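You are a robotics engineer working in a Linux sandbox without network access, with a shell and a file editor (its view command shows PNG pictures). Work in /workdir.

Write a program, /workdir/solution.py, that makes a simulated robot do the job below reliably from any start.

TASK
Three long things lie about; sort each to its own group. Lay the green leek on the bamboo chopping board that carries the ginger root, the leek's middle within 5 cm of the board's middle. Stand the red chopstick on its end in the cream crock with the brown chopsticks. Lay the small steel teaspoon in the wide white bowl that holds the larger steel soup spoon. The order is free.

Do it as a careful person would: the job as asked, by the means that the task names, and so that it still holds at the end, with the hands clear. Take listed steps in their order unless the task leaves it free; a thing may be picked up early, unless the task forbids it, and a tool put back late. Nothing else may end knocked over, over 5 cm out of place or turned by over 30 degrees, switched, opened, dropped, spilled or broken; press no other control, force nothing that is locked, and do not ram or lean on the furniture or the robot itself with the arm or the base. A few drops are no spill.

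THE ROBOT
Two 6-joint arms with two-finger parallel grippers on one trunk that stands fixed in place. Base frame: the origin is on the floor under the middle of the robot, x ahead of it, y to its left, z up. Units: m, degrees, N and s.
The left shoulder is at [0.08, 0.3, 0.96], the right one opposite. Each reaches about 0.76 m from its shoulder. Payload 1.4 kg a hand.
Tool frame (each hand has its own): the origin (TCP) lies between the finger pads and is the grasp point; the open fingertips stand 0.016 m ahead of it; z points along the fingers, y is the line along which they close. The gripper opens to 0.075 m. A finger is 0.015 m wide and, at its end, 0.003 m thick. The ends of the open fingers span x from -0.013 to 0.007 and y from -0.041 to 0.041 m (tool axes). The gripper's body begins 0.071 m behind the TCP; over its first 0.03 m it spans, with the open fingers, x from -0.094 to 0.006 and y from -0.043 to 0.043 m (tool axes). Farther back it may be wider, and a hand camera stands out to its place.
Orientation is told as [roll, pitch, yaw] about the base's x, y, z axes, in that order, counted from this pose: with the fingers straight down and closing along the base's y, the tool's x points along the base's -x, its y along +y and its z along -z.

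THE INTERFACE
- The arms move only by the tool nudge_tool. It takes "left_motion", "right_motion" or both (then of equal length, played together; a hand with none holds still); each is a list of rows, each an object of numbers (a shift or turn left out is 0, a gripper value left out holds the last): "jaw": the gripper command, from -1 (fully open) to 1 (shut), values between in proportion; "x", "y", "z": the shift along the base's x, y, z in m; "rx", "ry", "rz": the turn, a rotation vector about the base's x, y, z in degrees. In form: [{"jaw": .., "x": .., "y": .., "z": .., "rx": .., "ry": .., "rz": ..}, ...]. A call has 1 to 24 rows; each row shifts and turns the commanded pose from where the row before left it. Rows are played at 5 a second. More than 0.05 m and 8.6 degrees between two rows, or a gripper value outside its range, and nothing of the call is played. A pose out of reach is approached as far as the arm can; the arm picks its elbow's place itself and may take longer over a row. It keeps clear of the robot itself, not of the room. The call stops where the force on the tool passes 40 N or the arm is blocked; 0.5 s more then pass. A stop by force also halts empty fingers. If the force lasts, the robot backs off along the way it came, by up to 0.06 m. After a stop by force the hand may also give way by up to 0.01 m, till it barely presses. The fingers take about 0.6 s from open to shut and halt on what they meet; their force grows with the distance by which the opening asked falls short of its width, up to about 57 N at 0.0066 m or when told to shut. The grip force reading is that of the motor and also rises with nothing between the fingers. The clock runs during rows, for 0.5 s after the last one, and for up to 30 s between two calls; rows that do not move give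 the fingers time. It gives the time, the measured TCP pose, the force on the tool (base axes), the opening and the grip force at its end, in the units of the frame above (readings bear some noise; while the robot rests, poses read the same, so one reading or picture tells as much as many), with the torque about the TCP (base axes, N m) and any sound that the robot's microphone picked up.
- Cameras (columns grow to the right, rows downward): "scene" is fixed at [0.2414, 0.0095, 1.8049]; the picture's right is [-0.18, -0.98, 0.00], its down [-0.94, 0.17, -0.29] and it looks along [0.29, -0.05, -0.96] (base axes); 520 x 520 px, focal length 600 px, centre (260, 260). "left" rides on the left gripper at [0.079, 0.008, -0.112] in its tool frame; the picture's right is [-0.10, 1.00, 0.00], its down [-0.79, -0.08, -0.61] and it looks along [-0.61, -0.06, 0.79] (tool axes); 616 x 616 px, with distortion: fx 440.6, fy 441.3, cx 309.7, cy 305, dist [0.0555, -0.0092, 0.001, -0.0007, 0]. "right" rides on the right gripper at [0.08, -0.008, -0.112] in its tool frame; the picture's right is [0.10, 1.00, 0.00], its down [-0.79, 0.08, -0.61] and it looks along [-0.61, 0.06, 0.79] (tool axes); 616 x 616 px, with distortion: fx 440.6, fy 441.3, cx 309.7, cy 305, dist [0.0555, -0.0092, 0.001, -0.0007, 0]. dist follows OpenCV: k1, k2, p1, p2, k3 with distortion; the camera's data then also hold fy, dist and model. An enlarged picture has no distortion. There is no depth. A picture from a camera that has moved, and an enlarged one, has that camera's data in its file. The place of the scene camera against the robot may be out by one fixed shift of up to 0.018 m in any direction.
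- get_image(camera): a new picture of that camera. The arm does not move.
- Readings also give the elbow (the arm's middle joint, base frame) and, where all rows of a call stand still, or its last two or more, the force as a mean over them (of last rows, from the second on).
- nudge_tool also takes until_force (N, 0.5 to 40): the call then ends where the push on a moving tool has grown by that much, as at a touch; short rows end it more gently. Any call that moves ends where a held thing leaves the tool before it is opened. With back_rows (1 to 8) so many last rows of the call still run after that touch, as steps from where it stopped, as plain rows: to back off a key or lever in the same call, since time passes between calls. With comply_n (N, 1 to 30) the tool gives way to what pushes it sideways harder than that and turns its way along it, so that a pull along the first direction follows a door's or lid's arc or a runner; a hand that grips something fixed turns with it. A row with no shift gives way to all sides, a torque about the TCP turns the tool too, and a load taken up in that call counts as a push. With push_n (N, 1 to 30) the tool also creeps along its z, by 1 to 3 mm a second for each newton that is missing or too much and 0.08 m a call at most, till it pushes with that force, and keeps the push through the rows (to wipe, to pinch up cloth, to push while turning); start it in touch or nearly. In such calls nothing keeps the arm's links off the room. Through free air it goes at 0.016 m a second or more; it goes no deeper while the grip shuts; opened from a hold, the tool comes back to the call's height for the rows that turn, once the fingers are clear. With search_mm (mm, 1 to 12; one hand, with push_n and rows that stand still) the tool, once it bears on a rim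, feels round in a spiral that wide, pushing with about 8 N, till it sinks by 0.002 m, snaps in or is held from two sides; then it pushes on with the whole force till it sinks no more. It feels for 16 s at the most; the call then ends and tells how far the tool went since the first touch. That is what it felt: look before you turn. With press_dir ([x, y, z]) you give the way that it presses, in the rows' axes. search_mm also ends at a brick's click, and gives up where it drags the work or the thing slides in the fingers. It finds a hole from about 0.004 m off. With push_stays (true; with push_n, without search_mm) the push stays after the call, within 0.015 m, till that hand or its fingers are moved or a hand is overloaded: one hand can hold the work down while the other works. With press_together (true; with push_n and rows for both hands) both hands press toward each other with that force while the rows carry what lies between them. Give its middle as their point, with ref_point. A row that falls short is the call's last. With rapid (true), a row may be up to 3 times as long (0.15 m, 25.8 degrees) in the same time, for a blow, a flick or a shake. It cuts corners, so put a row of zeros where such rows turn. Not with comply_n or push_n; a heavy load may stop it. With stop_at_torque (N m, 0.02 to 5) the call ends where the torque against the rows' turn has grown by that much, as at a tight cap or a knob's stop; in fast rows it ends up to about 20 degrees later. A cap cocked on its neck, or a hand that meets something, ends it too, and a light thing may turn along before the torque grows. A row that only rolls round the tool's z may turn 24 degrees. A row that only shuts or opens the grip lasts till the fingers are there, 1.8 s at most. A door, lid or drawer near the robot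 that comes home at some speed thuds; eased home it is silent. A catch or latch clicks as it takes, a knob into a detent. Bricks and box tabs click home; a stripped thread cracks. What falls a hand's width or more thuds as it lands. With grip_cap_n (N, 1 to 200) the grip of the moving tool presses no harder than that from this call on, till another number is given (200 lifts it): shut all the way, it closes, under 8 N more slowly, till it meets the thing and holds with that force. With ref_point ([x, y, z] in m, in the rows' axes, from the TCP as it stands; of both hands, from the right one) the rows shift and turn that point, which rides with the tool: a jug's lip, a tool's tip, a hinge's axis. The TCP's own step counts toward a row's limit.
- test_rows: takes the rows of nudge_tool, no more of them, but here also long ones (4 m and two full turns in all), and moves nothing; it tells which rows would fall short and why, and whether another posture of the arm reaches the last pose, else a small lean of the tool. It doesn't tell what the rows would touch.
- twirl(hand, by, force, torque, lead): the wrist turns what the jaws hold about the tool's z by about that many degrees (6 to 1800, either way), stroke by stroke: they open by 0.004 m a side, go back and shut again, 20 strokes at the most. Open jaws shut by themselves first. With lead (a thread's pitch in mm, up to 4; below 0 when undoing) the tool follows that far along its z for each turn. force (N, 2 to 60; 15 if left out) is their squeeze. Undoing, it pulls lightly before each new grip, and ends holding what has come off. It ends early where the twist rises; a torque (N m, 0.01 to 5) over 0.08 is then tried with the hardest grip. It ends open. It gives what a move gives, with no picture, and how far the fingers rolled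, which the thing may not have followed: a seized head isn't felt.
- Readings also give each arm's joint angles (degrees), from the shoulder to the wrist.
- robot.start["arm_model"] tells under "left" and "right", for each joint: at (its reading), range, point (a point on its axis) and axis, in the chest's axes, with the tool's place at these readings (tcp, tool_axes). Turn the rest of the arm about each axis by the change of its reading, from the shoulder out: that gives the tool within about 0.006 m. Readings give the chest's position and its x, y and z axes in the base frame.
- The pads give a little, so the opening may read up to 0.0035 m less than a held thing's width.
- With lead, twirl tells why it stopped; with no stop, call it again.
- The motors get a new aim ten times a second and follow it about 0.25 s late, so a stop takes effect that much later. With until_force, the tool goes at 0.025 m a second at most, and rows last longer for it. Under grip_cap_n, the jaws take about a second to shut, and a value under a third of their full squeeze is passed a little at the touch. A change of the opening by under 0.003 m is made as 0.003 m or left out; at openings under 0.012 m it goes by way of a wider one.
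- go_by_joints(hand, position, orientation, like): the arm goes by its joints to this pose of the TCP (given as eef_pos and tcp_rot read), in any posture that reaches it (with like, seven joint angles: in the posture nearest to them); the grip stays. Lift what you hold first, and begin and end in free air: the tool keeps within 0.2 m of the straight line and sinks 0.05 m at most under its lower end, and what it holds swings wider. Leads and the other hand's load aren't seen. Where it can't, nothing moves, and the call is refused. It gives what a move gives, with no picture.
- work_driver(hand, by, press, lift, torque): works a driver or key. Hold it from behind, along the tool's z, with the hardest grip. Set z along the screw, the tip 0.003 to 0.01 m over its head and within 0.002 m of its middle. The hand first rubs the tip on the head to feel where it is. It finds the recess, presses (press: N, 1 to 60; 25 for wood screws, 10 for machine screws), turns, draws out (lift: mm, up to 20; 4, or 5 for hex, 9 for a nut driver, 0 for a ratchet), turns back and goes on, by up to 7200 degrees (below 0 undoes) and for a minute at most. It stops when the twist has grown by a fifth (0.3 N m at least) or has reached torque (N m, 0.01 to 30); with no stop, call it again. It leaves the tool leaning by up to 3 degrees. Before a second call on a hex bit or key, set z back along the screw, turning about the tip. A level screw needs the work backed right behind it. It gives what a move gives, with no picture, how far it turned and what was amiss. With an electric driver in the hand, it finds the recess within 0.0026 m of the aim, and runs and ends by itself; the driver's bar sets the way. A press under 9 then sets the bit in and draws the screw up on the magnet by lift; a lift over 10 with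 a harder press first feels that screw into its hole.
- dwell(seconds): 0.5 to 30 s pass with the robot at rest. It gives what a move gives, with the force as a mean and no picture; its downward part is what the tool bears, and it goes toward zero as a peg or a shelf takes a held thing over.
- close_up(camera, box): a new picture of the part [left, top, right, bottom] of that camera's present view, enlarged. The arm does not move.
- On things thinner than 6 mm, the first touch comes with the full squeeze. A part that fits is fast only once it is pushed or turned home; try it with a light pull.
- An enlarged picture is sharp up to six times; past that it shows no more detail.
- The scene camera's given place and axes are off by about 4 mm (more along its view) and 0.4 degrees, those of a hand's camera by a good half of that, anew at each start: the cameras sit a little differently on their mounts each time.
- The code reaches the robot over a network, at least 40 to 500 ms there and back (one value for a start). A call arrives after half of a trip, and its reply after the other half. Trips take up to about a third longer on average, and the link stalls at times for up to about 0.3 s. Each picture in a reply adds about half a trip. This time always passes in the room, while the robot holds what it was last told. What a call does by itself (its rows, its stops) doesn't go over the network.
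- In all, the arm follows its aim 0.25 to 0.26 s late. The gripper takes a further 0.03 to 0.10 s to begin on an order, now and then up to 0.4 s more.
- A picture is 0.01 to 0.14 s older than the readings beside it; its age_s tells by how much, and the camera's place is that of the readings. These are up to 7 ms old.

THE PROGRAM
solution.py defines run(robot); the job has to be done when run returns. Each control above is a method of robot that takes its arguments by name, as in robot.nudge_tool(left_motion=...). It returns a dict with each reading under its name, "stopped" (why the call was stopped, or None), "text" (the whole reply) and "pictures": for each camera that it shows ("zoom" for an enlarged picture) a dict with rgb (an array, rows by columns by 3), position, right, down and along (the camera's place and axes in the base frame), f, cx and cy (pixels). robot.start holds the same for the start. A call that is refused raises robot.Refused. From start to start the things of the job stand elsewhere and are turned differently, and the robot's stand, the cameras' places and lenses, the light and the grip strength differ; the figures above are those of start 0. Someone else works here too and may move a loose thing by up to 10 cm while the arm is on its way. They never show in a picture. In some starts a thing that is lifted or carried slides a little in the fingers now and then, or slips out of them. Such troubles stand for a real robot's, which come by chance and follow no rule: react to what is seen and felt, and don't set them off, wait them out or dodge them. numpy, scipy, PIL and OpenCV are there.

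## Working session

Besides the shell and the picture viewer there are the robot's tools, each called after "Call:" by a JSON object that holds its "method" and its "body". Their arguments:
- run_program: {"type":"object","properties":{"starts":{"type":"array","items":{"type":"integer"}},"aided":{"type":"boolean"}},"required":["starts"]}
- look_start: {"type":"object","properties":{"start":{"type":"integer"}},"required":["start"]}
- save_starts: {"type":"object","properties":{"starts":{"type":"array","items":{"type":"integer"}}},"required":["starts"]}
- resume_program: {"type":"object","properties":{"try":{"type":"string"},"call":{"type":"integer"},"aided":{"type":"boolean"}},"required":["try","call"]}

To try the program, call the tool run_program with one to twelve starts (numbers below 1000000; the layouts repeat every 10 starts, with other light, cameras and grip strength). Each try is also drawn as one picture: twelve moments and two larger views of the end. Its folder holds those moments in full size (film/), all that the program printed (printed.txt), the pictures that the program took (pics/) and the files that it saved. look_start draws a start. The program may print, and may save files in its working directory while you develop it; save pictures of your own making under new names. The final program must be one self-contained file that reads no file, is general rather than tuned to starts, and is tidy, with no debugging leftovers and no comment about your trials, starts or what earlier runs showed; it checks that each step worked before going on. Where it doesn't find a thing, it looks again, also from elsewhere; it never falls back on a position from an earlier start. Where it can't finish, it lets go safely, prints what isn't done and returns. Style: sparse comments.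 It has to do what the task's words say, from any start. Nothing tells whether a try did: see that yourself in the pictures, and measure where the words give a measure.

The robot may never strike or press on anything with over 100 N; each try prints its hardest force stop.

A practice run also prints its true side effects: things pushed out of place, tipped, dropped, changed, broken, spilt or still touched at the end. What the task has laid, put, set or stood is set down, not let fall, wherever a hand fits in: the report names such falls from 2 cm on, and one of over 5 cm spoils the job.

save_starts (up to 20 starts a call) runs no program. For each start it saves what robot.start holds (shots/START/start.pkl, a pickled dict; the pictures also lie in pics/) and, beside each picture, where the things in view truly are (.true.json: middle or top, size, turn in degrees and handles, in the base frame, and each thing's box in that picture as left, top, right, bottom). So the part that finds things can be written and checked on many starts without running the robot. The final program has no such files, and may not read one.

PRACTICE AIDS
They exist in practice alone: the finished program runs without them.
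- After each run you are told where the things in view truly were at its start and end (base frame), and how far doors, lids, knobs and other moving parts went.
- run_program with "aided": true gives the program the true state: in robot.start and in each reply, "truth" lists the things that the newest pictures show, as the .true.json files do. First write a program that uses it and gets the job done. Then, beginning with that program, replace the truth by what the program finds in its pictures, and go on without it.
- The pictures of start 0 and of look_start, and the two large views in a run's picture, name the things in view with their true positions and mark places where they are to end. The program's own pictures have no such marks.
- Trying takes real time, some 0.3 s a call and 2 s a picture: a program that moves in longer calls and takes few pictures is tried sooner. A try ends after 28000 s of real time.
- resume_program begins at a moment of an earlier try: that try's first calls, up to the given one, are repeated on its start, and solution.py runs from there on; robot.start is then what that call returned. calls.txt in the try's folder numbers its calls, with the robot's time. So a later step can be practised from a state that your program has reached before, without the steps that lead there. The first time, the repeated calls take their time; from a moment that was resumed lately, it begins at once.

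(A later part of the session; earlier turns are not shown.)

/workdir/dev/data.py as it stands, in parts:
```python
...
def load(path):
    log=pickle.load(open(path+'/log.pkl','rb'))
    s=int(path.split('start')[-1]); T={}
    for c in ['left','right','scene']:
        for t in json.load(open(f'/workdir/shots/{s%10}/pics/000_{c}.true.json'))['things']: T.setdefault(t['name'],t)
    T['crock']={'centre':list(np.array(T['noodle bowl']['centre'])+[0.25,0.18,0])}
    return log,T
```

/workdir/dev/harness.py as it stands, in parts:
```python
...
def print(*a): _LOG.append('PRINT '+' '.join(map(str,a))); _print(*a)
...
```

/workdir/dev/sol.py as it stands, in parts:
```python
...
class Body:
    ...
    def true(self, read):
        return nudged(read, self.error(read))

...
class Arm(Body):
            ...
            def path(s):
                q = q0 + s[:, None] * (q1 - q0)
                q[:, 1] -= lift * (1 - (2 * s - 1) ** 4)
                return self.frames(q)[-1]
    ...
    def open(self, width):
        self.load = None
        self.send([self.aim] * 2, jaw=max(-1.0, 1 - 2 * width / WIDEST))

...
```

```bash
cd /workdir; ls runs runs/006_start0; cat runs/006_start0/log.txt | cut -c1-260
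```

```text
runs:
002_start4
003_start0
004_start0
004_start3
005_start0
005_start1
005_start11
005_start14
005_start2
005_start3
005_start4
005_start5
005_start6
005_start7
005_start8
005_start9
006_start0

runs/006_start0:
calls.txt
film
film.png
log.txt
pics
printed.txt
solution.py
views.pkl
survey 
park 
  #1 t2 l n7 d(0.0 0.0 65.0) -> (396.5 297.4 943.9) F[0, -1, -2] w75.0 g0 
  #2 t6 l n16 d(-176.7 252.6 50.0) -> (221.0 550.1 998.1) F[4, 3, 1] w75.0 g0 
  #3 t8 r n7 d(0.0 0.0 65.5) -> (305.2 -298.3 945.1) F[1, 0, -2] w75.0 g0 
  #4 t11 r n15 d(-86.4 -251.9 50.0) -> (219.0 -548.4 999.5) F[-1, 3, -2] w75.0 g0 
  #5 pic scene leek [611, 136, 829] y-90.0 t0; ing board [504, 195, 809] y-90.0 t0; chopstick [545, -10, 803] y0.0 t0; teaspoon [475, -69, 807] y-155.0 t0; odle bowl [470, -220, 842] y-90.0 t0; oup spoon [446, -223, 889] y-91.0 t1
    fit chopping board 0.78 (501.2 190.0 818.0) h90.1 p0.0 r0
    fit white bowl 0.93 (471.4 -230.7 885.0) h0.0 p0.0 r0
    fit crock 0.45 (722.0 -48.4 933.0) h0.0 p0.0 r0
    fit leek 0.97 (608.6 129.0 829.0) h-89.3 p0.0 r0
    fit leek near 0.97 d(0.0 0.0 0.0) h-0.0 p0.0 r0
    fit red chopstick 0.80 (546.0 -19.4 803.0) h0.3 p0.0 r0
    fit red chopstick near 0.80 d(0.0 0.0 0.0) h0.0 p0.0 r0
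    fit ginger root 0.60 (421.8 304.1 829.0) h90.1 p0.0 r0
    fit soup spoon 0.68 (447.4 -235.6 888.0) h-89.0 p0.0 r0
    fit teaspoon 0.72 (477.3 -78.0 807.0) h-153.6 p0.0 r0
    fit teaspoon near 0.72 d(0.0 0.0 0.0) h-0.1 p0.0 r0
  #15 t26 l n18 d(100.0 -250.0 10.0) -> (320.8 302.1 1008.8) F[2, 1, 1] w75.0 g0 
  #16 pic left leek [611, 136, 829] y-90.0 t0; ing board [504, 195, 809] y-90.0 t0; chopstick [545, -10, 803] y0.0 t0; teaspoon [475, -69, 807] y-155.0 t0; odle bowl [470, -220, 842] y-90.0 t0; oup spoon [446, -223, 889] y-91.0 t1
    look left fixes1 (316.3 298.6 1011.9) h-23 t15 l2
  #17 t31 l n12 d(39.6 -195.8 -4.2) -> (359.1 106.7 1006.3) F[-6, 4, -2] w75.0 g0 
  #18 pic left leek [611, 136, 829] y-90.0 t0; ing board [504, 195, 809] y-90.0 t0; chopstick [545, -10, 803] y0.0 t0; teaspoon [475, -69, 807] y-155.0 t0; odle bowl [470, -220, 842] y-90.0 t0; oup spoon [446, -223, 889] y-91.0 t1; chopstick [734, -3, 928] y69
    look left fixes2 (356.1 98.3 1008.8) h-15 t15 l0
park 
  #19 t38 l n24 d(-131.0 446.4 -8.7) -> (230.0 551.7 995.6) F[3, 2, 0] w75.0 g0 
  #20 t42 r n18 d(100.0 250.0 10.0) -> (321.2 -300.2 1009.8) F[1, 0, 0] w75.0 g0 
  #21 pic right leek [611, 136, 829] y-90.0 t0; ing board [504, 195, 809] y-90.0 t0; chopstick [545, -10, 803] y0.0 t0; teaspoon [475, -69, 807] y-155.0 t0; odle bowl [470, -220, 842] y-90.0 t0; oup spoon [446, -223, 889] y-91.0 t1
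    look right fixes1 (314.9 -313.2 1014.3) h22 t15 l1
  #22 t47 r n13 d(42.9 213.9 -5.4) -> (361.4 -87.6 1005.4) F[-4, -3, -2] w75.0 g0 
  #23 pic right leek [611, 136, 829] y-90.0 t0; ing board [504, 195, 809] y-90.0 t0; chopstick [545, -10, 803] y0.0 t0; teaspoon [475, -69, 807] y-155.0 t0; odle bowl [470, -220, 842] y-90.0 t0; oup spoon [446, -223, 889] y-91.0 t1; chopstick [733, -77, 928] y
    look right fixes2 (355.7 -99.1 1008.0) h15 t15 l0
park 
  #24 t52 r n13 d(8.7 -297.7 -2.7) -> (373.4 -382.3 1000.2) F[1, 0, 1] w75.0 g0 
  #25 t55 r n12 d(-144.5 -150.4 -5.3) -> (228.5 -535.2 995.6) F[2, -2, 2] w75.0 g0 
sort_teaspoon 
pick right teaspoon
  #26 t58 r n3 d(0.0 0.0 0.0) jaw0.36 -> (228.0 -534.9 995.2) F[1, 0, 0] w23.7 g0 
  #27 t62 r n18 d(234.9 170.0 4.5) -> (461.6 -365.3 1002.6) F[-9, 0, -4] w23.7 g0 
  #28 t66 r n17 d(24.1 302.7 -91.9) -> (487.7 -63.3 914.6) F[-5, -4, -1] w23.7 g0 
  #29 pic right leek [611, 136, 829] y-90.0 t0; ing board [504, 195, 809] y-90.0 t0; chopstick [545, -10, 803] y0.0 t0; teaspoon [475, -69, 807] y-155.0 t0; odle bowl [470, -220, 842] y-90.0 t0; oup spoon [446, -223, 889] y-91.0 t1; chopstick [733, -77, 928] y
    look right fixes3 (484.5 -76.5 915.3) h28 t12 l-9
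    fit teaspoon near 0.77 d(-3.4 -0.1 0.0) h-0.9 p0.0 r0
  #30 t70 r n9 d(-0.2 3.9 -65.4) -> (487.5 -57.4 850.6) F[0, 0, 1] w23.7 g0 
  #31 t71 r n2 d(-0.0 -2.0 -1.5) -> (486.6 -59.3 846.9) F[1, 1, 1] w23.7 g0 
  #32 t72 r n2 d(0.9 -0.1 2.2) -> (486.4 -59.5 847.4) F[-5, -4, 0] w23.7 g0 
  #33 t73 r n2 d(1.1 0.1 1.7) -> (487.3 -59.1 849.9) F[-6, -4, 0] w23.7 g0 
  #34 pic right leek [611, 136, 829] y-90.0 t0; ing board [504, 195, 809] y-90.0 t0; chopstick [545, -10, 803] y0.0 t0; teaspoon [475, -69, 807] y-155.0 t0; odle bowl [470, -220, 842] y-90.0 t0; oup spoon [446, -223, 889] y-91.0 t1; chopstick [733, -77, 928] y
    look right fixes4 (483.9 -72.0 849.7) h27 t12 l-9
    fit teaspoon near 0.79 d(1.0 0.3 0.0) h0.6 p0.0 r0
  #35 t77 r n5 d(-0.3 -1.0 -20.5) -> (487.2 -60.2 828.2) F[-3, -2, 1] w23.7 g0 
  #36 t79 r n7 d(0.0 0.1 -17.7) -> (487.9 -59.3 821.0) F[1, 1, 5] w23.7 g0 
  #37 t82 r n4 d(0.0 0.0 0.0) jaw1.00 -> (488.4 -58.1 819.6) F[-2, -1, 4] w6.0 g30 
  #38 pic right leek [611, 136, 829] y-90.0 t0; ing board [504, 195, 809] y-90.0 t0; chopstick [545, -10, 803] y0.0 t0; teaspoon [475, -68, 807] y-155.0 t0; odle bowl [470, -220, 842] y-90.0 t0; oup spoon [446, -223, 889] y-91.0 t1; chopstick [733, -77, 928] y
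    look right fixes5 (484.6 -70.8 819.6) h28 t12 l-9
    hold (-10.0 0.0 -11.0) h180.0 p-12.5 r0
  #39 t85 r n7 d(0.8 2.4 51.1) -> (486.2 -60.4 848.3) F[0, 0, -2] w6.0 g30 
carry right 
  #40 t91 r n21 d(15.8 -81.3 118.1) -> (506.3 -136.5 971.2) F[8, 5, 2] w6.0 g30 
  #41 t96 r n20 d(4.2 -79.8 -31.3) -> (508.7 -216.6 951.5) F[0, 0, 2] w6.0 g31 
  #42 pic right leek [611, 136, 829] y-90.0 t0; ing board [504, 195, 809] y-90.0 t0; chopstick [545, -10, 803] y0.0 t0; teaspoon [504, -208, 935] y118.0 t26; odle bowl [470, -220, 842] y-90.0 t0; oup spoon [446, -223, 889] y-91.0 t1; chopstick [733, -77, 928] 
    look right fixes6 (508.9 -223.1 951.7) h-60 t36 l2
    fit white bowl near 0.82 d(3.7 -2.3 0.0) h0.0 p0.0 r0
lower right
  #43 t100 r n9 d(-4.8 -8.3 -62.0) -> (504.5 -224.2 889.1) F[-1, 0, 1] w6.0 g31 
  #44 t101 r n5 d(-0.2 -1.4 -11.2) -> (504.0 -227.8 879.5) F[-2, -3, 0] w6.0 g30 
let_go right
  #45 t102 r n3 d(0.0 0.0 0.0) jaw0.47 -> (504.2 -227.9 878.6) F[-1, -1, 1] w20.1 g0 
  #46 t105 r n8 d(0.7 0.6 77.4) -> (504.1 -228.1 940.7) F[1, 0, -4] w20.1 g0 
survey 
park 
  #47 t110 r n24 d(-280.9 -310.5 45.9) -> (224.4 -539.8 993.6) F[2, -2, 1] w20.1 g0 
  #48 pic scene leek [611, 136, 829] y-90.0 t0; ing board [504, 195, 809] y-90.0 t0; chopstick [545, -10, 803] y0.0 t0; teaspoon [492, -240, 847] y126.0 t36; odle bowl [470, -220, 842] y-90.0 t0; oup spoon [446, -223, 889] y-91.0 t1
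    fit chopping board 0.78 (501.2 190.0 818.0) h90.1 p0.0 r0
    fit white bowl 0.93 (471.4 -230.7 885.0) h0.0 p0.0 r0
    fit crock 0.45 (722.1 -48.5 933.0) h0.0 p0.0 r0
    fit leek 0.97 (608.7 128.9 829.0) h-89.3 p0.0 r0
    fit leek near 0.97 d(-0.0 0.0 0.0) h0.0 p0.0 r0
    fit red chopstick 0.81 (546.0 -19.0 803.0) h0.0 p0.0 r0
    fit red chopstick near 0.81 d(0.0 0.0 0.0) h0.0 p0.0 r0
    fit ginger root 0.60 (421.8 304.1 829.0) h90.1 p0.0 r0
    fit soup spoon 0.70 (447.8 -235.4 888.0) h-89.4 p0.0 r0
    fit teaspoon 0.52 (308.0 -256.0 807.0) h-73.8 p0.0 r0
    fit teaspoon near 0.52 d(-0.0 0.0 0.0) h0.0 p0.0 r0
sort_chopstick 
draw_chopstick 
pick right red chopstick
  #58 t129 r n3 d(0.0 0.0 0.0) jaw0.36 -> (224.1 -539.5 993.5) F[1, -1, 0] w24.0 g0 
  #59 t134 r n19 d(246.6 179.5 -5.4) -> (468.1 -358.2 992.7) F[0, 0, 1] w24.0 g0 
  #60 t138 r n19 d(16.0 347.4 -103.3) -> (486.9 -15.0 892.6) F[-4, -3, -1] w24.0 g0 
  #61 pic right leek [611, 136, 829] y-90.0 t0; ing board [504, 195, 809] y-90.0 t0; chopstick [545, -10, 803] y0.0 t0; teaspoon [492, -240, 847] y126.0 t36; odle bowl [470, -220, 842] y-90.0 t0; oup spoon [446, -223, 889] y-91.0 t1; chopstick [734, -3, 928] y
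    look right fixes7 (484.8 -27.2 894.2) h-2 t12 l10
    fit red chopstick near 0.97 d(5.0 -1.2 0.0) h-1.8 p0.0 r0
  #62 t141 r n7 d(2.8 5.7 -44.6) -> (491.8 -6.0 849.4) F[1, 0, 2] w24.0 g0 
  #63 t142 r n2 d(-1.8 -3.3 -1.2) -> (488.5 -8.8 844.9) F[1, 0, 1] w24.0 g0 
  #64 t143 r n2 d(1.5 -0.5 3.3) -> (488.1 -10.1 841.6) F[4, 2, 0] w24.0 g0 
  #65 t144 r n2 d(1.9 0.8 6.6) -> (488.9 -10.1 842.6) F[5, 3, 0] w24.0 g0 
  #66 t145 r n2 d(1.1 0.8 5.6) -> (489.1 -10.6 845.1) F[1, 1, -2] w24.0 g0 
  #67 t146 r n2 d(0.9 1.3 3.1) -> (490.8 -8.8 851.3) F[3, 3, -2] w24.0 g0 
  #68 pic right leek [611, 136, 829] y-90.0 t0; ing board [504, 195, 809] y-90.0 t0; chopstick [545, -10, 803] y0.0 t0; teaspoon [492, -240, 847] y126.0 t36; odle bowl [470, -220, 842] y-90.0 t0; chopstick [734, -3, 928] y69.0 t78; oup spoon [446, -223, 889] y
    look right fixes8 (487.5 -19.6 851.4) h-4 t12 l11
    fit red chopstick near 0.77 d(-3.0 1.8 0.0) h1.6 p0.0 r0
  #69 t150 r n5 d(-2.7 -1.5 -22.1) -> (488.5 -9.5 835.2) F[-4, -2, -1] w24.0 g0 
  #70 t150 r n2 d(0.1 -0.8 -6.0) -> (489.9 -9.2 835.4) F[-2, -1, 0] w24.0 g0 
  #71 t151 r n2 d(-1.3 -1.1 -6.2) -> (489.8 -9.1 832.9) F[-2, -1, 1] w24.0 g0 
  #72 t152 r n2 d(-1.2 -1.2 -3.7) -> (488.3 -10.3 827.7) F[-2, -2, 0] w24.0 g0 
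  #73 t153 r n2 d(0.3 -0.0 1.5) -> (487.6 -10.4 827.6) F[-7, -4, 0] w24.0 g0 
  #74 t154 r n2 d(1.0 0.1 1.6) -> (489.3 -10.1 827.9) F[2, 3, 1] w24.0 g0 
  #75 t156 r n7 d(-0.6 -0.3 -17.6) -> (490.5 -9.5 820.3) F[2, 2, 5] w24.0 g0 
  #76 t159 r n4 d(0.0 0.0 0.0) jaw1.00 -> (491.5 -10.1 818.8) F[3, 2, 4] w5.4 g29 
  #77 pic right leek [611, 136, 829] y-90.0 t0; ing board [504, 195, 809] y-90.0 t0; chopstick [545, -11, 803] y-1.0 t9; teaspoon [492, -240, 847] y126.0 t36; odle bowl [470, -220, 842] y-90.0 t0; oup spoon [446, -223, 889] y-91.0 t1; chopstick [734, -3, 928] 
    look right fixes9 (488.4 -21.2 819.7) h-3 t13 l11
    hold (54.3 0.0 -29.9) h0.0 p12.9 r0
  #78 t161 r n3 d(4.0 2.1 14.4) -> (491.6 -10.1 819.6) F[-3, -1, -1] w5.4 g29 
  #79 t162 r n2 d(0.3 0.0 2.5) -> (492.7 -10.1 820.4) F[5, 3, 0] w5.4 g30 
  #80 t163 r n2 d(-0.8 0.0 1.7) -> (492.7 -10.0 820.7) F[3, 2, -1] w5.4 g29 
  #81 t164 r n2 d(-0.8 -0.1 1.4) -> (490.8 -10.5 820.2) F[6, 4, -1] w5.4 g30 
  #82 t165 r n2 d(1.1 0.4 1.9) -> (491.0 -10.0 822.0) F[9, 5, -1] w5.4 g30 
  #83 t170 r n23 d(-162.9 -2.3 -1.4) -> (330.0 -13.1 824.5) F[4, 2, -1] w5.4 g30 
  #84 t171 r n4 d(-0.7 -0.4 -12.3) -> (332.1 -11.1 821.6) F[1, 0, 2] w5.4 g29 
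  #85 t172 r n2 d(-4.0 -1.2 -6.0) -> (331.2 -11.3 818.7) F[1, 0, 5] w5.4 g30 
  #86 t174 r n2 d(-3.1 -1.0 -3.1) -> (331.0 -10.9 818.6) F[1, 0, 5] w5.4 g29 
  #87 t174 r n2 d(-2.9 -1.4 -3.0) -> (330.9 -10.3 818.6) F[3, 1, 6] w5.4 g30 
  #88 t175 r n2 d(-2.8 -2.0 -3.0) -> (330.7 -9.8 818.4) F[3, 0, 8] w5.4 g30 
  #89 t176 r n2 d(-2.6 -2.5 -2.8) -> (330.7 -9.7 818.3) F[1, -1, 8] w5.4 g30 
let_go right
  #90 t178 r n3 d(0.0 0.0 0.0) jaw0.48 -> (329.6 -7.7 818.1) F[0, -2, 8] w19.2 g0 
  #91 t180 r n10 d(17.1 12.5 119.5) -> (330.2 -8.8 910.1) F[1, 0, -2] w19.2 g0 
survey 
park 
  #92 t182 r n5 d(0.4 -1.0 30.1) -> (330.1 -9.1 940.5) F[0, 0, -3] w19.2 g0 
  #93 t186 r n15 d(65.1 -327.9 27.2) -> (399.2 -337.0 973.7) F[7, 0, 2] w19.2 g0 
  #94 t189 r n15 d(-171.7 -202.2 21.7) -> (226.8 -540.9 994.5) F[2, -3, 1] w19.2 g0 
  #95 pic scene leek [611, 136, 829] y-90.0 t0; ing board [504, 195, 809] y-90.0 t0; chopstick [384, -11, 803] y7.0 t0; teaspoon [492, -240, 847] y126.0 t36; odle bowl [470, -220, 842] y-90.0 t0; oup spoon [446, -223, 889] y-91.0 t1
    fit chopping board 0.78 (501.2 189.9 818.0) h90.1 p0.0 r0
    fit white bowl 0.93 (471.4 -230.7 885.0) h0.0 p0.0 r0
    fit crock 0.45 (722.1 -48.3 933.0) h0.0 p0.0 r0
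    fit leek 0.97 (608.7 128.9 829.0) h-89.3 p0.0 r0
    fit leek near 0.97 d(-0.0 0.0 0.0) h0.0 p0.0 r0
    fit red chopstick 0.93 (385.0 -21.2 803.0) h7.0 p0.0 r0
    fit red chopstick near 0.93 d(0.0 0.0 0.0) h-0.0 p0.0 r0
    fit ginger root 0.60 (421.8 304.0 829.0) h90.1 p0.0 r0
    fit soup spoon 0.70 (447.8 -235.4 888.0) h-89.4 p0.0 r0
    fit teaspoon 0.52 (307.9 -256.2 807.0) h-73.9 p0.0 r0
    fit teaspoon near 0.52 d(0.0 0.0 0.0) h0.1 p0.0 r0
sort_chopstick 
post_watcher left
  #105 t205 l n3 d(0.0 0.0 0.0) jaw-1.00 -> (228.5 550.6 996.0) F[1, 0, 0] w75.0 g0 
  #106 t208 l n14 d(228.2 -134.5 20.4) -> (451.1 416.9 1017.4) F[-8, -2, -5] w75.0 g0 
  #107 t212 l n13 d(82.0 -236.8 18.5) -> (538.2 181.3 1037.7) F[-6, 1, -2] w75.0 g0 
  #108 pic left leek [611, 136, 829] y-90.0 t0; ing board [504, 195, 809] y-90.0 t0; chopstick [384, -11, 803] y7.0 t0; teaspoon [492, -240, 847] y126.0 t36; odle bowl [470, -220, 842] y-90.0 t0; chopstick [734, -3, 928] y69.0 t78; chopstick [752, -17, 928] y3
    look left fixes3 (536.1 177.4 1041.4) h-49 t39 l0
    fit crock near 0.36 d(-1.0 2.3 0.0) h0.0 p0.0 r0
pick right red chopstick
  #109 t214 r n3 d(0.0 0.0 0.0) jaw0.36 -> (226.0 -539.9 994.1) F[1, 0, 0] w24.3 g0 
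  #110 t219 r n19 d(235.3 193.0 -7.2) -> (456.2 -345.5 989.5) F[-7, 0, -3] w24.3 g0 
  #111 t223 r n19 d(-8.1 342.1 -102.2) -> (453.5 -5.9 892.9) F[0, -1, 0] w24.3 g0 
  #112 pic right leek [611, 136, 829] y-90.0 t0; ing board [504, 195, 809] y-90.0 t0; chopstick [384, -11, 803] y7.0 t0; teaspoon [492, -240, 847] y126.0 t36; odle bowl [470, -220, 842] y-90.0 t0; oup spoon [446, -223, 889] y-91.0 t1; chopstick [734, -3, 928] 
    look right fixes10 (451.0 -18.5 894.4) h6 t8 l8
    fit red chopstick near 0.86 d(1.0 0.0 0.0) h-0.0 p0.0 r0
  #113 t227 r n7 d(-1.8 2.5 -45.5) -> (452.5 -3.0 849.4) F[1, 0, 2] w24.3 g0 
  #114 t228 r n2 d(-0.7 -0.5 -2.1) -> (451.7 -3.1 845.8) F[-3, -2, 1] w24.3 g0 
  #115 t229 r n2 d(0.1 -0.4 1.5) -> (451.3 -2.8 845.9) F[-4, -2, 0] w24.3 g0 
  #116 t230 r n2 d(0.5 -0.7 1.4) -> (451.4 -3.7 846.2) F[-4, -3, 0] w24.3 g0 
  #117 pic right leek [611, 136, 829] y-90.0 t0; ing board [504, 195, 809] y-90.0 t0; chopstick [384, -11, 803] y7.0 t0; teaspoon [492, -240, 847] y126.0 t36; odle bowl [470, -220, 842] y-90.0 t0; oup spoon [446, -223, 889] y-91.0 t1; chopstick [734, -3, 928] 
    look right fixes11 (448.2 -15.7 847.4) h6 t8 l8
    fit red chopstick near 0.85 d(0.9 0.0 0.0) h-0.0 p0.0 r0
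  #118 t233 r n4 d(1.5 0.2 -18.7) -> (453.5 -1.4 830.5) F[0, 0, 2] w24.3 g0 
  #119 t234 r n2 d(-0.6 -2.3 -2.8) -> (451.4 -3.7 824.4) F[-6, -4, -1] w24.3 g0 
  #120 t235 r n2 d(1.5 -0.0 3.3) -> (452.3 -4.4 827.7) F[-6, -3, -1] w24.3 g0 
  #121 t237 r n7 d(0.7 0.6 -18.6) -> (454.7 -2.7 819.6) F[1, 2, 4] w24.3 g0 
  #122 t239 r n4 d(0.0 0.0 0.0) jaw1.00 -> (455.2 -3.8 818.1) F[2, 1, 4] w3.9 g30 
  #123 pic right leek [611, 136, 829] y-90.0 t0; ing board [504, 195, 809] y-90.0 t0; chopstick [385, -14, 803] y7.0 t4; teaspoon [492, -240, 847] y126.0 t36; odle bowl [470, -220, 842] y-90.0 t0; oup spoon [446, -223, 889] y-91.0 t1; chopstick [734, -3, 928] 
    look right fixes12 (451.9 -15.8 819.4) h6 t8 l8
    hold (-66.8 0.0 -7.0) h0.0 p8.4 r0
  #124 t242 r n7 d(2.9 0.9 52.9) -> (453.6 -4.6 849.9) F[-2, -1, -3] w3.9 g30 
carry right 
  #125 t248 r n24 d(137.2 -8.9 198.0) -> (593.4 -10.8 1048.6) F[8, 4, 2] w3.9 g29 
  #126 t253 r n24 d(17.0 -76.8 86.9) -> (609.8 -87.9 1149.5) F[1, 1, 2] w3.9 g29 
  #127 pic left leek [611, 136, 829] y-90.0 t0; ing board [504, 195, 809] y-90.0 t0; chopstick [628, -74, 1079] y-148.0 t98; teaspoon [492, -240, 847] y126.0 t36; odle bowl [470, -220, 842] y-90.0 t0; chopstick [733, -77, 928] y-70.0 t78; chopstick [752, -63, 
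    look left fixes4 (536.6 175.9 1041.6) h-50 t40 l0
    fit crock near 0.35 d(-0.7 2.3 0.0) h0.0 p0.0 r0
    fit chopstick's end 0.19 FAIL (629.3 -48.6 970.6) h-128.7 p-81.3 r160
  #128 t258 r n9 d(64.6 24.5 0.7) -> (672.7 -66.6 1147.2) F[-6, -2, -2] w3.9 g30 
  #129 t259 r n2 d(1.0 1.7 -3.4) -> (674.6 -65.4 1143.4) F[-5, -1, 0] w3.9 g30 
  #130 pic left leek [611, 136, 829] y-90.0 t0; ing board [504, 195, 809] y-90.0 t0; chopstick [695, -55, 1072] y-149.0 t98; teaspoon [492, -240, 847] y126.0 t36; odle bowl [470, -220, 842] y-90.0 t0; chopstick [733, -77, 928] y-70.0 t78; chopstick [752, -63, 
    look left fixes5 (536.6 175.7 1041.5) h-50 t40 l0
    fit crock near 0.35 d(-0.6 2.7 0.0) h0.0 p0.0 r0
    fit chopstick's end 0.16 FAIL (692.1 -22.6 966.5) h-111.3 p-79.9 r143
  #131 t262 r n3 d(-1.0 -1.7 3.4) -> (674.9 -65.9 1143.5) F[-1, 0, 0] w3.9 g29 
lower right
  #132 t266 r n16 d(-1.0 1.3 -131.2) -> (675.3 -64.5 1020.8) F[0, 0, 1] w3.9 g30 
  #133 t267 r n2 d(-1.4 -0.1 -8.5) -> (673.2 -64.7 1010.2) F[0, 0, 2] w3.9 g29 
  #134 t268 r n2 d(0.7 0.1 2.1) -> (673.3 -64.8 1009.7) F[-2, -1, 2] w3.9 g30 
  #135 t269 r n2 d(0.6 0.2 2.6) -> (673.2 -64.4 1009.9) F[-2, 0, 2] w3.9 g29 
  #136 t270 r n2 d(0.7 -0.2 2.4) -> (673.4 -64.9 1010.3) F[-3, -1, 1] w3.9 g30 
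  #137 t271 r n2 d(0.5 0.3 2.0) -> (673.9 -65.2 1012.5) F[-4, -2, 1] w3.9 g30 
  #138 t273 r n6 d(0.1 0.6 -12.1) -> (674.3 -64.3 1002.8) F[-4, -2, 3] w3.9 g29 
let_go right
  #139 t275 r n3 d(0.0 0.0 0.0) jaw0.52 -> (674.6 -65.1 1003.1) F[0, 0, 0] w17.7 g0 
  #140 t277 r n8 d(-58.7 -38.2 11.5) -> (618.2 -96.2 1010.6) F[6, 4, -1] w17.7 g0 
  #141 pic left leek [611, 136, 829] y-90.0 t0; ing board [504, 195, 809] y-90.0 t0; chopstick [686, -60, 928] y-149.0 t103; teaspoon [489, -241, 850] y124.0 t37; odle bowl [467, -222, 845] y-89.0 t5; chopstick [733, -77, 928] y-70.0 t78; chopstick [752, -63, 
    look left fixes6 (536.7 175.3 1041.4) h-50 t40 l0
    fit chopstick's end 0.89 (671.4 -89.0 1045.1) h38.8 p76.7 r90
survey 
park 
  #142 t282 l n14 d(-122.5 282.0 -23.3) -> (419.8 461.9 1007.5) F[8, 4, 3] w75.0 g0 
  #143 t286 l n13 d(-187.6 89.6 -16.1) -> (231.2 551.8 994.5) F[2, 3, 2] w75.0 g0 
  #144 t288 r n8 d(-56.2 -31.3 7.6) -> (559.3 -128.1 1059.3) F[4, 2, 4] w17.7 g0 
  #145 t292 r n18 d(-34.1 -349.4 -38.9) -> (525.2 -479.3 970.7) F[2, 0, -2] w17.7 g0 heard: thud, thud
  #146 t296 r n17 d(-301.9 -57.5 15.2) -> (226.1 -537.0 992.9) F[-1, 1, -3] w17.7 g0 
  #147 pic scene leek [611, 136, 829] y-90.0 t0; ing board [504, 195, 809] y-90.0 t0; chopstick [686, -60, 928] y-149.0 t103; teaspoon [336, -355, 812] y3.0 t13; odle bowl [401, -352, 853] y-150.0 t53
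    fit chopping board 0.78 (501.2 190.0 818.0) h90.1 p0.0 r0
    fit white bowl 0.54 FAIL (343.8 -348.0 885.0) h0.0 p0.0 r0
    fit crock 0.46 (722.0 -48.4 933.0) h0.0 p0.0 r0
    fit leek 0.97 (608.7 129.0 829.0) h-89.3 p0.0 r0
    fit leek near 0.97 d(-0.0 0.0 0.0) h-0.0 p0.0 r0
    fit red chopstick 0.24 FAIL (845.6 -140.3 803.0) h145.4 p0.0 r0
    fit ginger root 0.60 (421.8 304.1 829.0) h90.1 p0.0 r0
    fit teaspoon 0.64 (339.3 -367.0 807.0) h3.1 p0.0 r0
    fit teaspoon near 0.64 d(0.0 -0.1 0.0) h0.1 p0.0 r0
sort_leek 
pick left leek
  #157 t317 l n3 d(0.0 0.0 0.0) jaw-0.17 -> (229.8 551.0 994.2) F[1, 1, -1] w44.1 g0 
  #158 t321 l n15 d(269.3 -149.3 -45.5) -> (495.9 402.8 950.8) F[-9, -2, -3] w44.1 g0 
  #159 t324 l n14 d(104.7 -264.3 -63.7) -> (603.0 140.0 890.9) F[-6, 2, -1] w44.1 g0 
  #160 pic left leek [611, 136, 829] y-90.0 t0; ing board [504, 195, 809] y-90.0 t0; chopstick [686, -60, 928] y-149.0 t103; teaspoon [336, -355, 812] y3.0 t13; odle bowl [401, -352, 853] y-150.0 t53; chopstick [734, -3, 928] y69.0 t78; chopstick [752, -17, 92
    look left fixes7 (607.1 132.6 893.9) h88 t-10 l-16
    fit leek near 1.00 d(5.0 3.0 0.0) h-0.0 p0.0 r0
  #161 t328 l n5 d(1.4 -6.5 -23.1) -> (605.6 134.4 871.8) F[-1, 1, 1] w44.1 g0 
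  #162 t329 l n2 d(-0.9 -1.2 -4.2) -> (604.7 131.5 866.5) F[4, 0, 1] w44.1 g0 
  #163 t330 l n2 d(0.0 1.7 1.1) -> (604.6 132.1 865.1) F[-2, 1, 0] w44.1 g0 
  #164 t331 l n2 d(0.1 1.1 2.5) -> (605.1 133.2 866.7) F[9, 0, 1] w44.1 g0 
  #165 pic left leek [611, 136, 829] y-90.0 t0; ing board [504, 195, 809] y-90.0 t0; chopstick [686, -60, 928] y-149.0 t103; teaspoon [336, -355, 812] y3.0 t13; odle bowl [401, -352, 853] y-150.0 t53; chopstick [734, -3, 928] y69.0 t78; chopstick [752, -17, 92
    look left fixes8 (609.1 124.5 868.9) h88 t-10 l-15
    fit leek near 0.60 FAIL d(7.0 1.9 0.0) h-0.1 p0.0 r0
PRINT the leek is not where it was
recover 
survey 
park 
  #166 t334 l n8 d(2.4 -0.6 82.5) -> (604.3 132.3 941.0) F[-3, 0, 0] w44.1 g0 left hand out of reach, approached as far as the arm can: row 6 (row 6: the arm can't take that pose from this posture; short by 0.005 m and 0.0 degrees)
  #167 t338 l n15 d(-143.7 320.6 49.3) -> (461.9 452.7 980.1) F[6, 1, 0] w44.1 g0 
  #168 t341 l n14 d(-234.3 98.7 1.3) -> (228.3 550.9 985.6) F[2, 4, 2] w44.1 g0 
  #169 pic scene leek [611, 136, 829] y-90.0 t0; ing board [504, 195, 809] y-90.0 t0; chopstick [686, -60, 928] y-149.0 t103; teaspoon [336, -355, 812] y3.0 t13; odle bowl [401, -352, 853] y-150.0 t53
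    fit chopping board 0.78 (501.5 189.7 818.0) h90.2 p0.0 r0
    fit white bowl 0.55 FAIL (343.1 -347.4 885.0) h0.0 p0.0 r0
    fit crock 0.46 (721.9 -48.5 933.0) h0.0 p0.0 r0
    fit leek 0.97 (608.7 129.0 829.0) h-89.3 p0.0 r0
    fit leek near 0.97 d(-0.0 0.0 0.0) h-0.0 p0.0 r0
    fit red chopstick 0.24 FAIL (837.6 -135.5 803.0) h145.1 p0.0 r0
    fit ginger root 0.60 (421.8 304.4 829.0) h90.2 p0.0 r0
    fit teaspoon 0.65 (339.7 -366.9 807.0) h3.1 p0.0 r0
    fit teaspoon near 0.65 d(-0.1 -0.1 0.0) h0.1 p0.0 r0
sort_leek 
pick left leek
  #179 t361 l n3 d(0.0 0.0 0.0) jaw-0.17 -> (227.6 550.5 985.3) F[2, 1, 2] w44.1 g0 
  #180 t364 l n15 d(269.0 -148.0 -45.8) -> (491.0 404.9 944.4) F[-9, -3, -3] w44.1 g0 
  #181 t368 l n14 d(105.5 -264.2 -63.3) -> (599.6 142.6 882.6) F[-9, 2, 0] w44.1 g0 
  #182 pic left leek [611, 136, 829] y-90.0 t0; ing board [504, 195, 809] y-90.0 t0; chopstick [686, -60, 928] y-149.0 t103; teaspoon [336, -355, 812] y3.0 t13; odle bowl [401, -352, 853] y-150.0 t53; chopstick [734, -3, 928] y69.0 t78; chopstick [752, -17, 92
    look left fixes9 (603.8 135.3 885.5) h88 t-9 l-16
    fit leek near 1.00 d(7.9 4.3 0.0) h-0.4 p0.0 r0
  #183 t371 l n4 d(6.1 -11.8 -14.8) -> (606.8 130.5 867.6) F[-7, 2, 0] w44.1 g0 
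  #184 pic left leek [611, 136, 829] y-90.0 t0; ing board [504, 195, 809] y-90.0 t0; chopstick [686, -60, 928] y-149.0 t103; teaspoon [336, -355, 812] y3.0 t13; odle bowl [401, -352, 853] y-150.0 t53; chopstick [734, -3, 928] y69.0 t78; chopstick [752, -17, 92
    look left fixes10 (611.1 123.1 870.4) h88 t-10 l-15
    fit leek near 0.64 FAIL d(7.0 0.1 0.0) h-0.1 p0.0 r0
  #185 t374 l n4 d(-1.1 0.1 -19.6) -> (607.6 129.9 851.3) F[0, 1, 1] w44.1 g0 
  #186 t375 l n2 d(-1.7 0.7 -3.4) -> (606.7 130.3 847.5) F[0, 0, 2] w44.1 g0 
  #187 t377 l n5 d(-0.8 0.3 -9.4) -> (605.9 130.9 840.4) F[1, -1, 2] w44.1 g0 
  #188 t380 l n4 d(0.0 0.0 0.0) jaw1.00 -> (605.8 129.8 837.8) F[4, 0, 2] w21.9 g11 
  #189 pic left leek [614, 136, 829] y-90.0 t0; ing board [504, 195, 809] y-90.0 t0; chopstick [686, -60, 928] y-149.0 t103; teaspoon [336, -355, 812] y3.0 t13; odle bowl [401, -352, 853] y-150.0 t53; chopstick [734, -3, 928] y69.0 t78; chopstick [752, -17, 92
    look left fixes11 (610.2 121.7 840.3) h88 t-10 l-15
    hold (1.6 0.0 -11.3) h180.0 p10.6 r0
  #190 t383 l n3 d(1.6 1.3 2.3) -> (605.9 130.2 837.8) F[5, -1, 2] w21.9 g11 
  #191 t384 l n2 d(0.4 -0.7 5.0) -> (605.7 129.7 838.0) F[-5, 1, -1] w21.9 g11 
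  #192 t385 l n2 d(0.6 -0.2 4.8) -> (603.1 130.5 838.8) F[-6, 1, -1] w21.9 g11 
  #193 t386 l n2 d(3.2 -1.0 4.0) -> (604.9 130.8 839.4) F[2, 0, -2] w21.9 g11 
  #194 t387 l n2 d(1.4 -1.3 3.4) -> (605.6 129.8 838.8) F[1, 0, -1] w21.9 g11 
  #195 t388 l n2 d(0.7 -0.3 4.0) -> (605.9 129.8 839.3) F[11, -2, -2] w21.9 g12 
  #196 t390 l n8 d(-17.1 9.6 19.8) -> (588.3 135.9 857.1) F[8, -3, -2] w21.9 g11 
carry left 
  #197 t392 l n9 d(-96.5 60.6 -18.7) -> (495.9 197.9 845.5) F[6, 0, -3] w21.9 g11 
  #198 pic left leek [501, 204, 833] y-90.0 t16; ing board [504, 195, 809] y-90.0 t0; chopstick [686, -60, 928] y-149.0 t103; teaspoon [336, -355, 812] y3.0 t13; odle bowl [401, -352, 853] y-150.0 t53; chopstick [734, -3, 928] y69.0 t78; chopstick [752, -17, 9
    look left fixes11 (498.4 192.2 845.7) h91 t-10 l1
    fit chopping board near 0.77 d(-5.9 -7.7 0.0) h2.1 p0.0 r0
lower left
  #199 t395 l n3 d(3.1 -1.9 6.9) -> (496.7 196.0 849.6) F[2, 0, -3] w21.9 g12 
  #200 t396 l n2 d(2.5 -0.0 2.5) -> (499.8 196.1 852.5) F[2, 0, -3] w21.9 g11 
  #201 t398 l n6 d(-0.6 -0.1 -12.3) -> (500.2 196.4 847.1) F[1, -1, -2] w21.9 g11 
let_go left
  #202 t399 l n3 d(0.0 0.0 0.0) jaw0.04 -> (500.2 195.3 847.7) F[-1, 0, 0] w35.7 g0 
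  #203 t402 l n10 d(-3.5 1.2 84.5) -> (499.3 195.8 931.1) F[0, 0, -2] w35.7 g0 
survey 
park 
  #204 t407 l n22 d(-273.1 355.8 50.1) -> (229.1 551.2 985.9) F[3, 3, 1] w35.7 g0 
  #205 pic scene leek [503, 202, 829] y-91.0 t0; ing board [504, 195, 809] y-90.0 t0; chopstick [686, -60, 928] y-149.0 t103; teaspoon [336, -355, 812] y3.0 t13; odle bowl [401, -352, 853] y-150.0 t53
    fit chopping board 0.94 (504.0 188.0 818.0) h90.0 p0.0 r0
    fit white bowl 0.54 FAIL (343.6 -347.5 885.0) h0.0 p0.0 r0
    fit crock 0.46 (722.0 -48.5 933.0) h0.0 p0.0 r0
    fit leek 0.98 (501.9 195.9 829.0) h-89.4 p0.0 r0
    fit leek near 0.99 d(0.0 0.0 0.0) h-0.0 p0.0 r0
    fit red chopstick 0.24 FAIL (840.6 -137.8 803.0) h145.0 p0.0 r0
    fit ginger root 0.59 (421.9 304.1 829.0) h90.0 p0.0 r0
    fit teaspoon 0.64 (339.3 -367.0 807.0) h3.1 p0.0 r0
    fit teaspoon near 0.64 d(0.0 -0.1 0.0) h0.1 p0.0 r0
```

View /workdir/runs/006_start0/film.png

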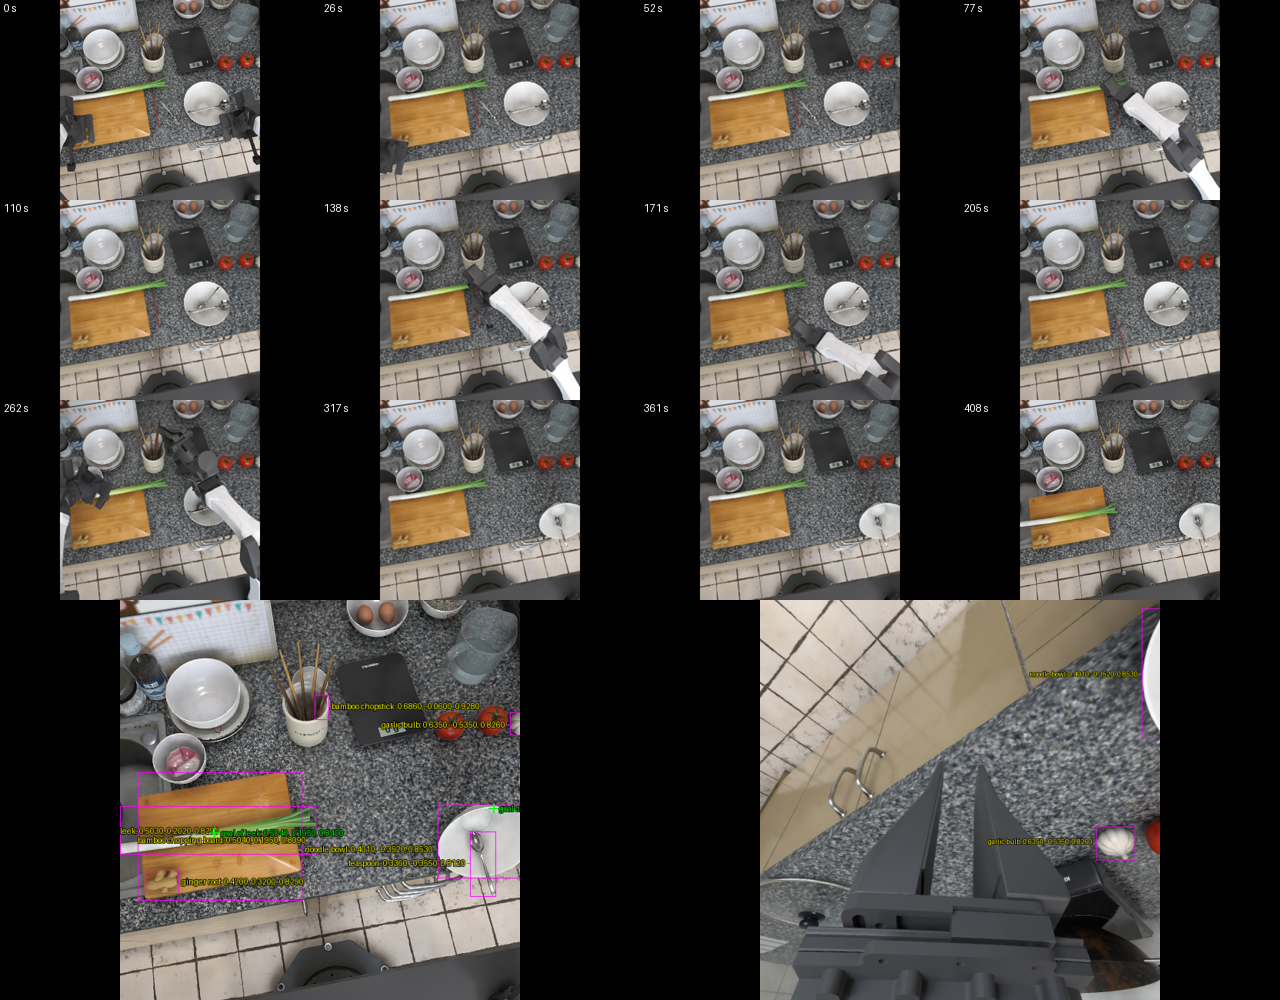

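```bash
cd /workdir; ls runs/006_start0/film runs/006_start0/pics | head -80; cat dev/fake.py; cat dev/data.py dev/tfind.py; python - <<'E'
import json
d=json.load(open('/workdir/start0/pics/000_scene.true.json')) if __import__('os').path.exists('/workdir/start0/pics/000_scene.true.json') else None
print(d)
E
ls shots shots/0 shots/0/pics
```

```text
runs/006_start0/film:
00_0s.png
01_26s.png
02_52s.png
03_77s.png
04_110s.png
05_138s.png
06_171s.png
07_205s.png
08_262s.png
09_317s.png
10_361s.png
11_408s.png

runs/006_start0/pics:
000_left.json
000_left.png
000_right.json
000_right.png
000_scene.json
000_scene.png
007_scene.json
007_scene.png
008_zoom.json
008_zoom.png
009_zoom.json
009_zoom.png
010_zoom.json
010_zoom.png
011_zoom.json
011_zoom.png
012_zoom.json
012_zoom.png
013_zoom.json
013_zoom.png
014_zoom.json
014_zoom.png
015_zoom.json
015_zoom.png
016_zoom.json
016_zoom.png
019_left.json
019_left.png
021_left.json
021_left.png
025_right.json
025_right.png
028_right.json
028_right.png
037_right.json
037_right.png
043_right.json
043_right.png
048_right.json
048_right.png
054_right.json
054_right.png
062_scene.json
062_scene.png
063_zoom.json
063_zoom.png
064_zoom.json
064_zoom.png
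065_zoom.json
065_zoom.png
066_zoom.json
066_zoom.png
067_zoom.json
067_zoom.png
068_zoom.json
068_zoom.png
069_zoom.json
069_zoom.png
070_zoom.json
070_zoom.png
071_zoom.json
071_zoom.png
077_right.json
077_right.png
085_right.json
# kinematic stand-in for offline planning checks
import pickle,time,sys,p0_base
import sol
from sol import *
p0_base.View=View
np.set_printoptions(precision=3,suppress=True,linewidth=200)
D=pickle.load(open('cache.pkl','rb'))
class R: pass
def job_for(s):
    v,T,H,st=D[s]; r=R(); r.start=pickle.load(open(f'../shots/{s}/start.pkl','rb')); j=Job(r)
    for a in j.arms: a.read=a.home
    try: at=pickle.load(open(f'/tmp/at{s}.pkl','rb')); K={getattr(k,'name',k):k for k in SHAPES}; j.at={K[n]:p for n,p in at.items()}
    except FileNotFoundError:
        t=time.time(); j.note(v); print('note %.1fs'%(time.time()-t)); pickle.dump({getattr(k,'name',k):p for k,p in j.at.items()},open(f'/tmp/at{s}.pkl','wb'))
    e=j.at[BOARD][0,3]-0.155+(0.036 if s%10==4 else 0)
    j.arms[0].counter=[np.array([x,y,0.8]) for x in(e,0.8) for y in(-0.4,0.3)]
    return j
def desc(T):
    e=Rotation.from_matrix((T@DOWN)[:3,:3]).as_euler('ZYX',degrees=True); return f'{T[:3,3]} head {e[0]:.0f} tilt {-e[1]:.0f} lean {e[2]:.0f}'
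def dth(T):
    e=Rotation.from_matrix((T)[:3,:3]).as_euler('ZYX',degrees=True); return f'{T[:3,3]} head {e[0]:.0f} pitch {e[1]:.0f} roll {e[2]:.0f}'
if __name__=='__main__':
  for s in map(int,sys.argv[1:]):
    j=job_for(s); print('start',s,len(j.at),'spoon',dth(j.at[TEASPOON]),'bowl',j.at[BOWL][:2,3])
    t=time.time(); arm,g=j.plan_teaspoon(); hold=squared(inverse(g)); goal,m=j.plan_bowl(arm,hold,j.bowl_places()); tool=goal@inverse(hold)
    print('  spoon',arm.side,desc(j.at[TEASPOON]@g),'gap %.3f'%j.room(arm,TEASPOON).gap(j.at[TEASPOON]@g,hand_balls(0.024)),'| goal',dth(inverse(j.at[BOWL])@goal),'| tool',desc(tool),'gap %.3f'%j.room(arm).gap(tool,hand_balls(0.02)),'%.1fs'%(time.time()-t))
    j.at.pop(TEASPOON); t=time.time()
    standing={a:j.standing_grips(a) for a in j.arms}; arm,g,goal,lift=j.plan_drawing(standing)
    print('  draw',arm.side,desc(j.at[CHOPSTICK]@g),'to',dth(goal),lift,[len(x[0]) for x in standing.values()],'%.1fs'%(time.time()-t))
    for a,end in itertools.product(j.arms,(0,math.pi)):
        st=goal@turn(2,end); r=j.rate_standing(a,st[None],standing[a])[0]
        for k in best_first(r,1):
            g=standing[a][0][k]; hold=squared(inverse(g)); c,m=j.plan_crock(a,hold); tool=c@inverse(hold)
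            print('  stand',a.side,'%.3f'%r[k],desc(st@g),'| crock',tool[:3,3],tool[:3,2],'gap %.3f'%j.room(a,BROWN_STICKS).gap(tool,hand_balls(0.02)),np.degrees(a.joints(tool)).round())
    j.at.pop(CHOPSTICK)
    def pick(arm,kind,g):
        hold=squared(inverse(g)); goal=j.plan_board(arm,hold,j.at[LEEK])[0]
        print('  leek',arm.side,desc(j.at[LEEK]@g),np.degrees(arm.joints(j.at[LEEK]@g)).round(),'|',desc(goal@inverse(hold)),goal[:2,3]-j.at[BOARD][:2,3],'%.1fs'%(time.time()-t)); raise Trouble
    j.pick=pick; t=time.time()
    try: j.sort_leek()
    except Trouble as e: print(e,end='')
import pickle,glob,os,json,numpy as np
def load(path):
    log=pickle.load(open(path+'/log.pkl','rb'))
    s=int(path.split('start')[-1]); T={}
    for c in ['left','right','scene']:
        for t in json.load(open(f'/workdir/shots/{s%10}/pics/000_{c}.true.json'))['things']: T.setdefault(t['name'],t)
    T['crock']={'centre':list(np.array(T['noodle bowl']['centre'])+[0.25,0.18,0])}
    return log,T
import pickle,time,sys,p0_base
from sol import *
p0_base.View=View
D=pickle.load(open('cache.pkl','rb'))
K={'teaspoon':TEASPOON,'soup spoon':SOUP_SPOON,'bamboo chopstick':CHOPSTICK,'leek':LEEK,'bamboo chopping board':BOARD,'noodle bowl':BOWL,'crock':CROCK}
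for n,k in K.items():
    if len(sys.argv)>1 and not any(a in n for a in sys.argv[1:]): continue
    print(n)
    for s,(v,T,h,st) in D.items():
        t0=time.time(); pl=shift(0.55,0,k.height); P,sc=k.fit(v,pl,(0.7,1.1)); dt=time.time()-t0
        t=T[n]; w=copy.copy(v); w.open=v.open.copy(); z=ring(k.radius*0.9)[0]; w.hide(np.c_[z.real,z.imag,0*z.real]+[*t['centre'][:2],k.height])
        P2,sc2=k.fit(w,pl,(0.7,1.1))
        print('  ',s,((P[:2,3]-t['centre'][:2])*1e3).round(0),round((math.degrees(heading_of(P))-t.get('yaw',0)+180)%360-180,1),'score %.2f second %.2f'%(sc,sc2),P2[:2,3].round(2),'%.1fs'%dt)
None
shots:
0
1
10
11
12
13
14
15
16
17
18
19
2
3
4
5
6
7
8
9

shots/0:
pics
start.pkl

shots/0/pics:
000_left.json
000_left.png
000_left.true.json
000_right.json
000_right.png
000_right.true.json
000_scene.json
000_scene.png
000_scene.true.json
```

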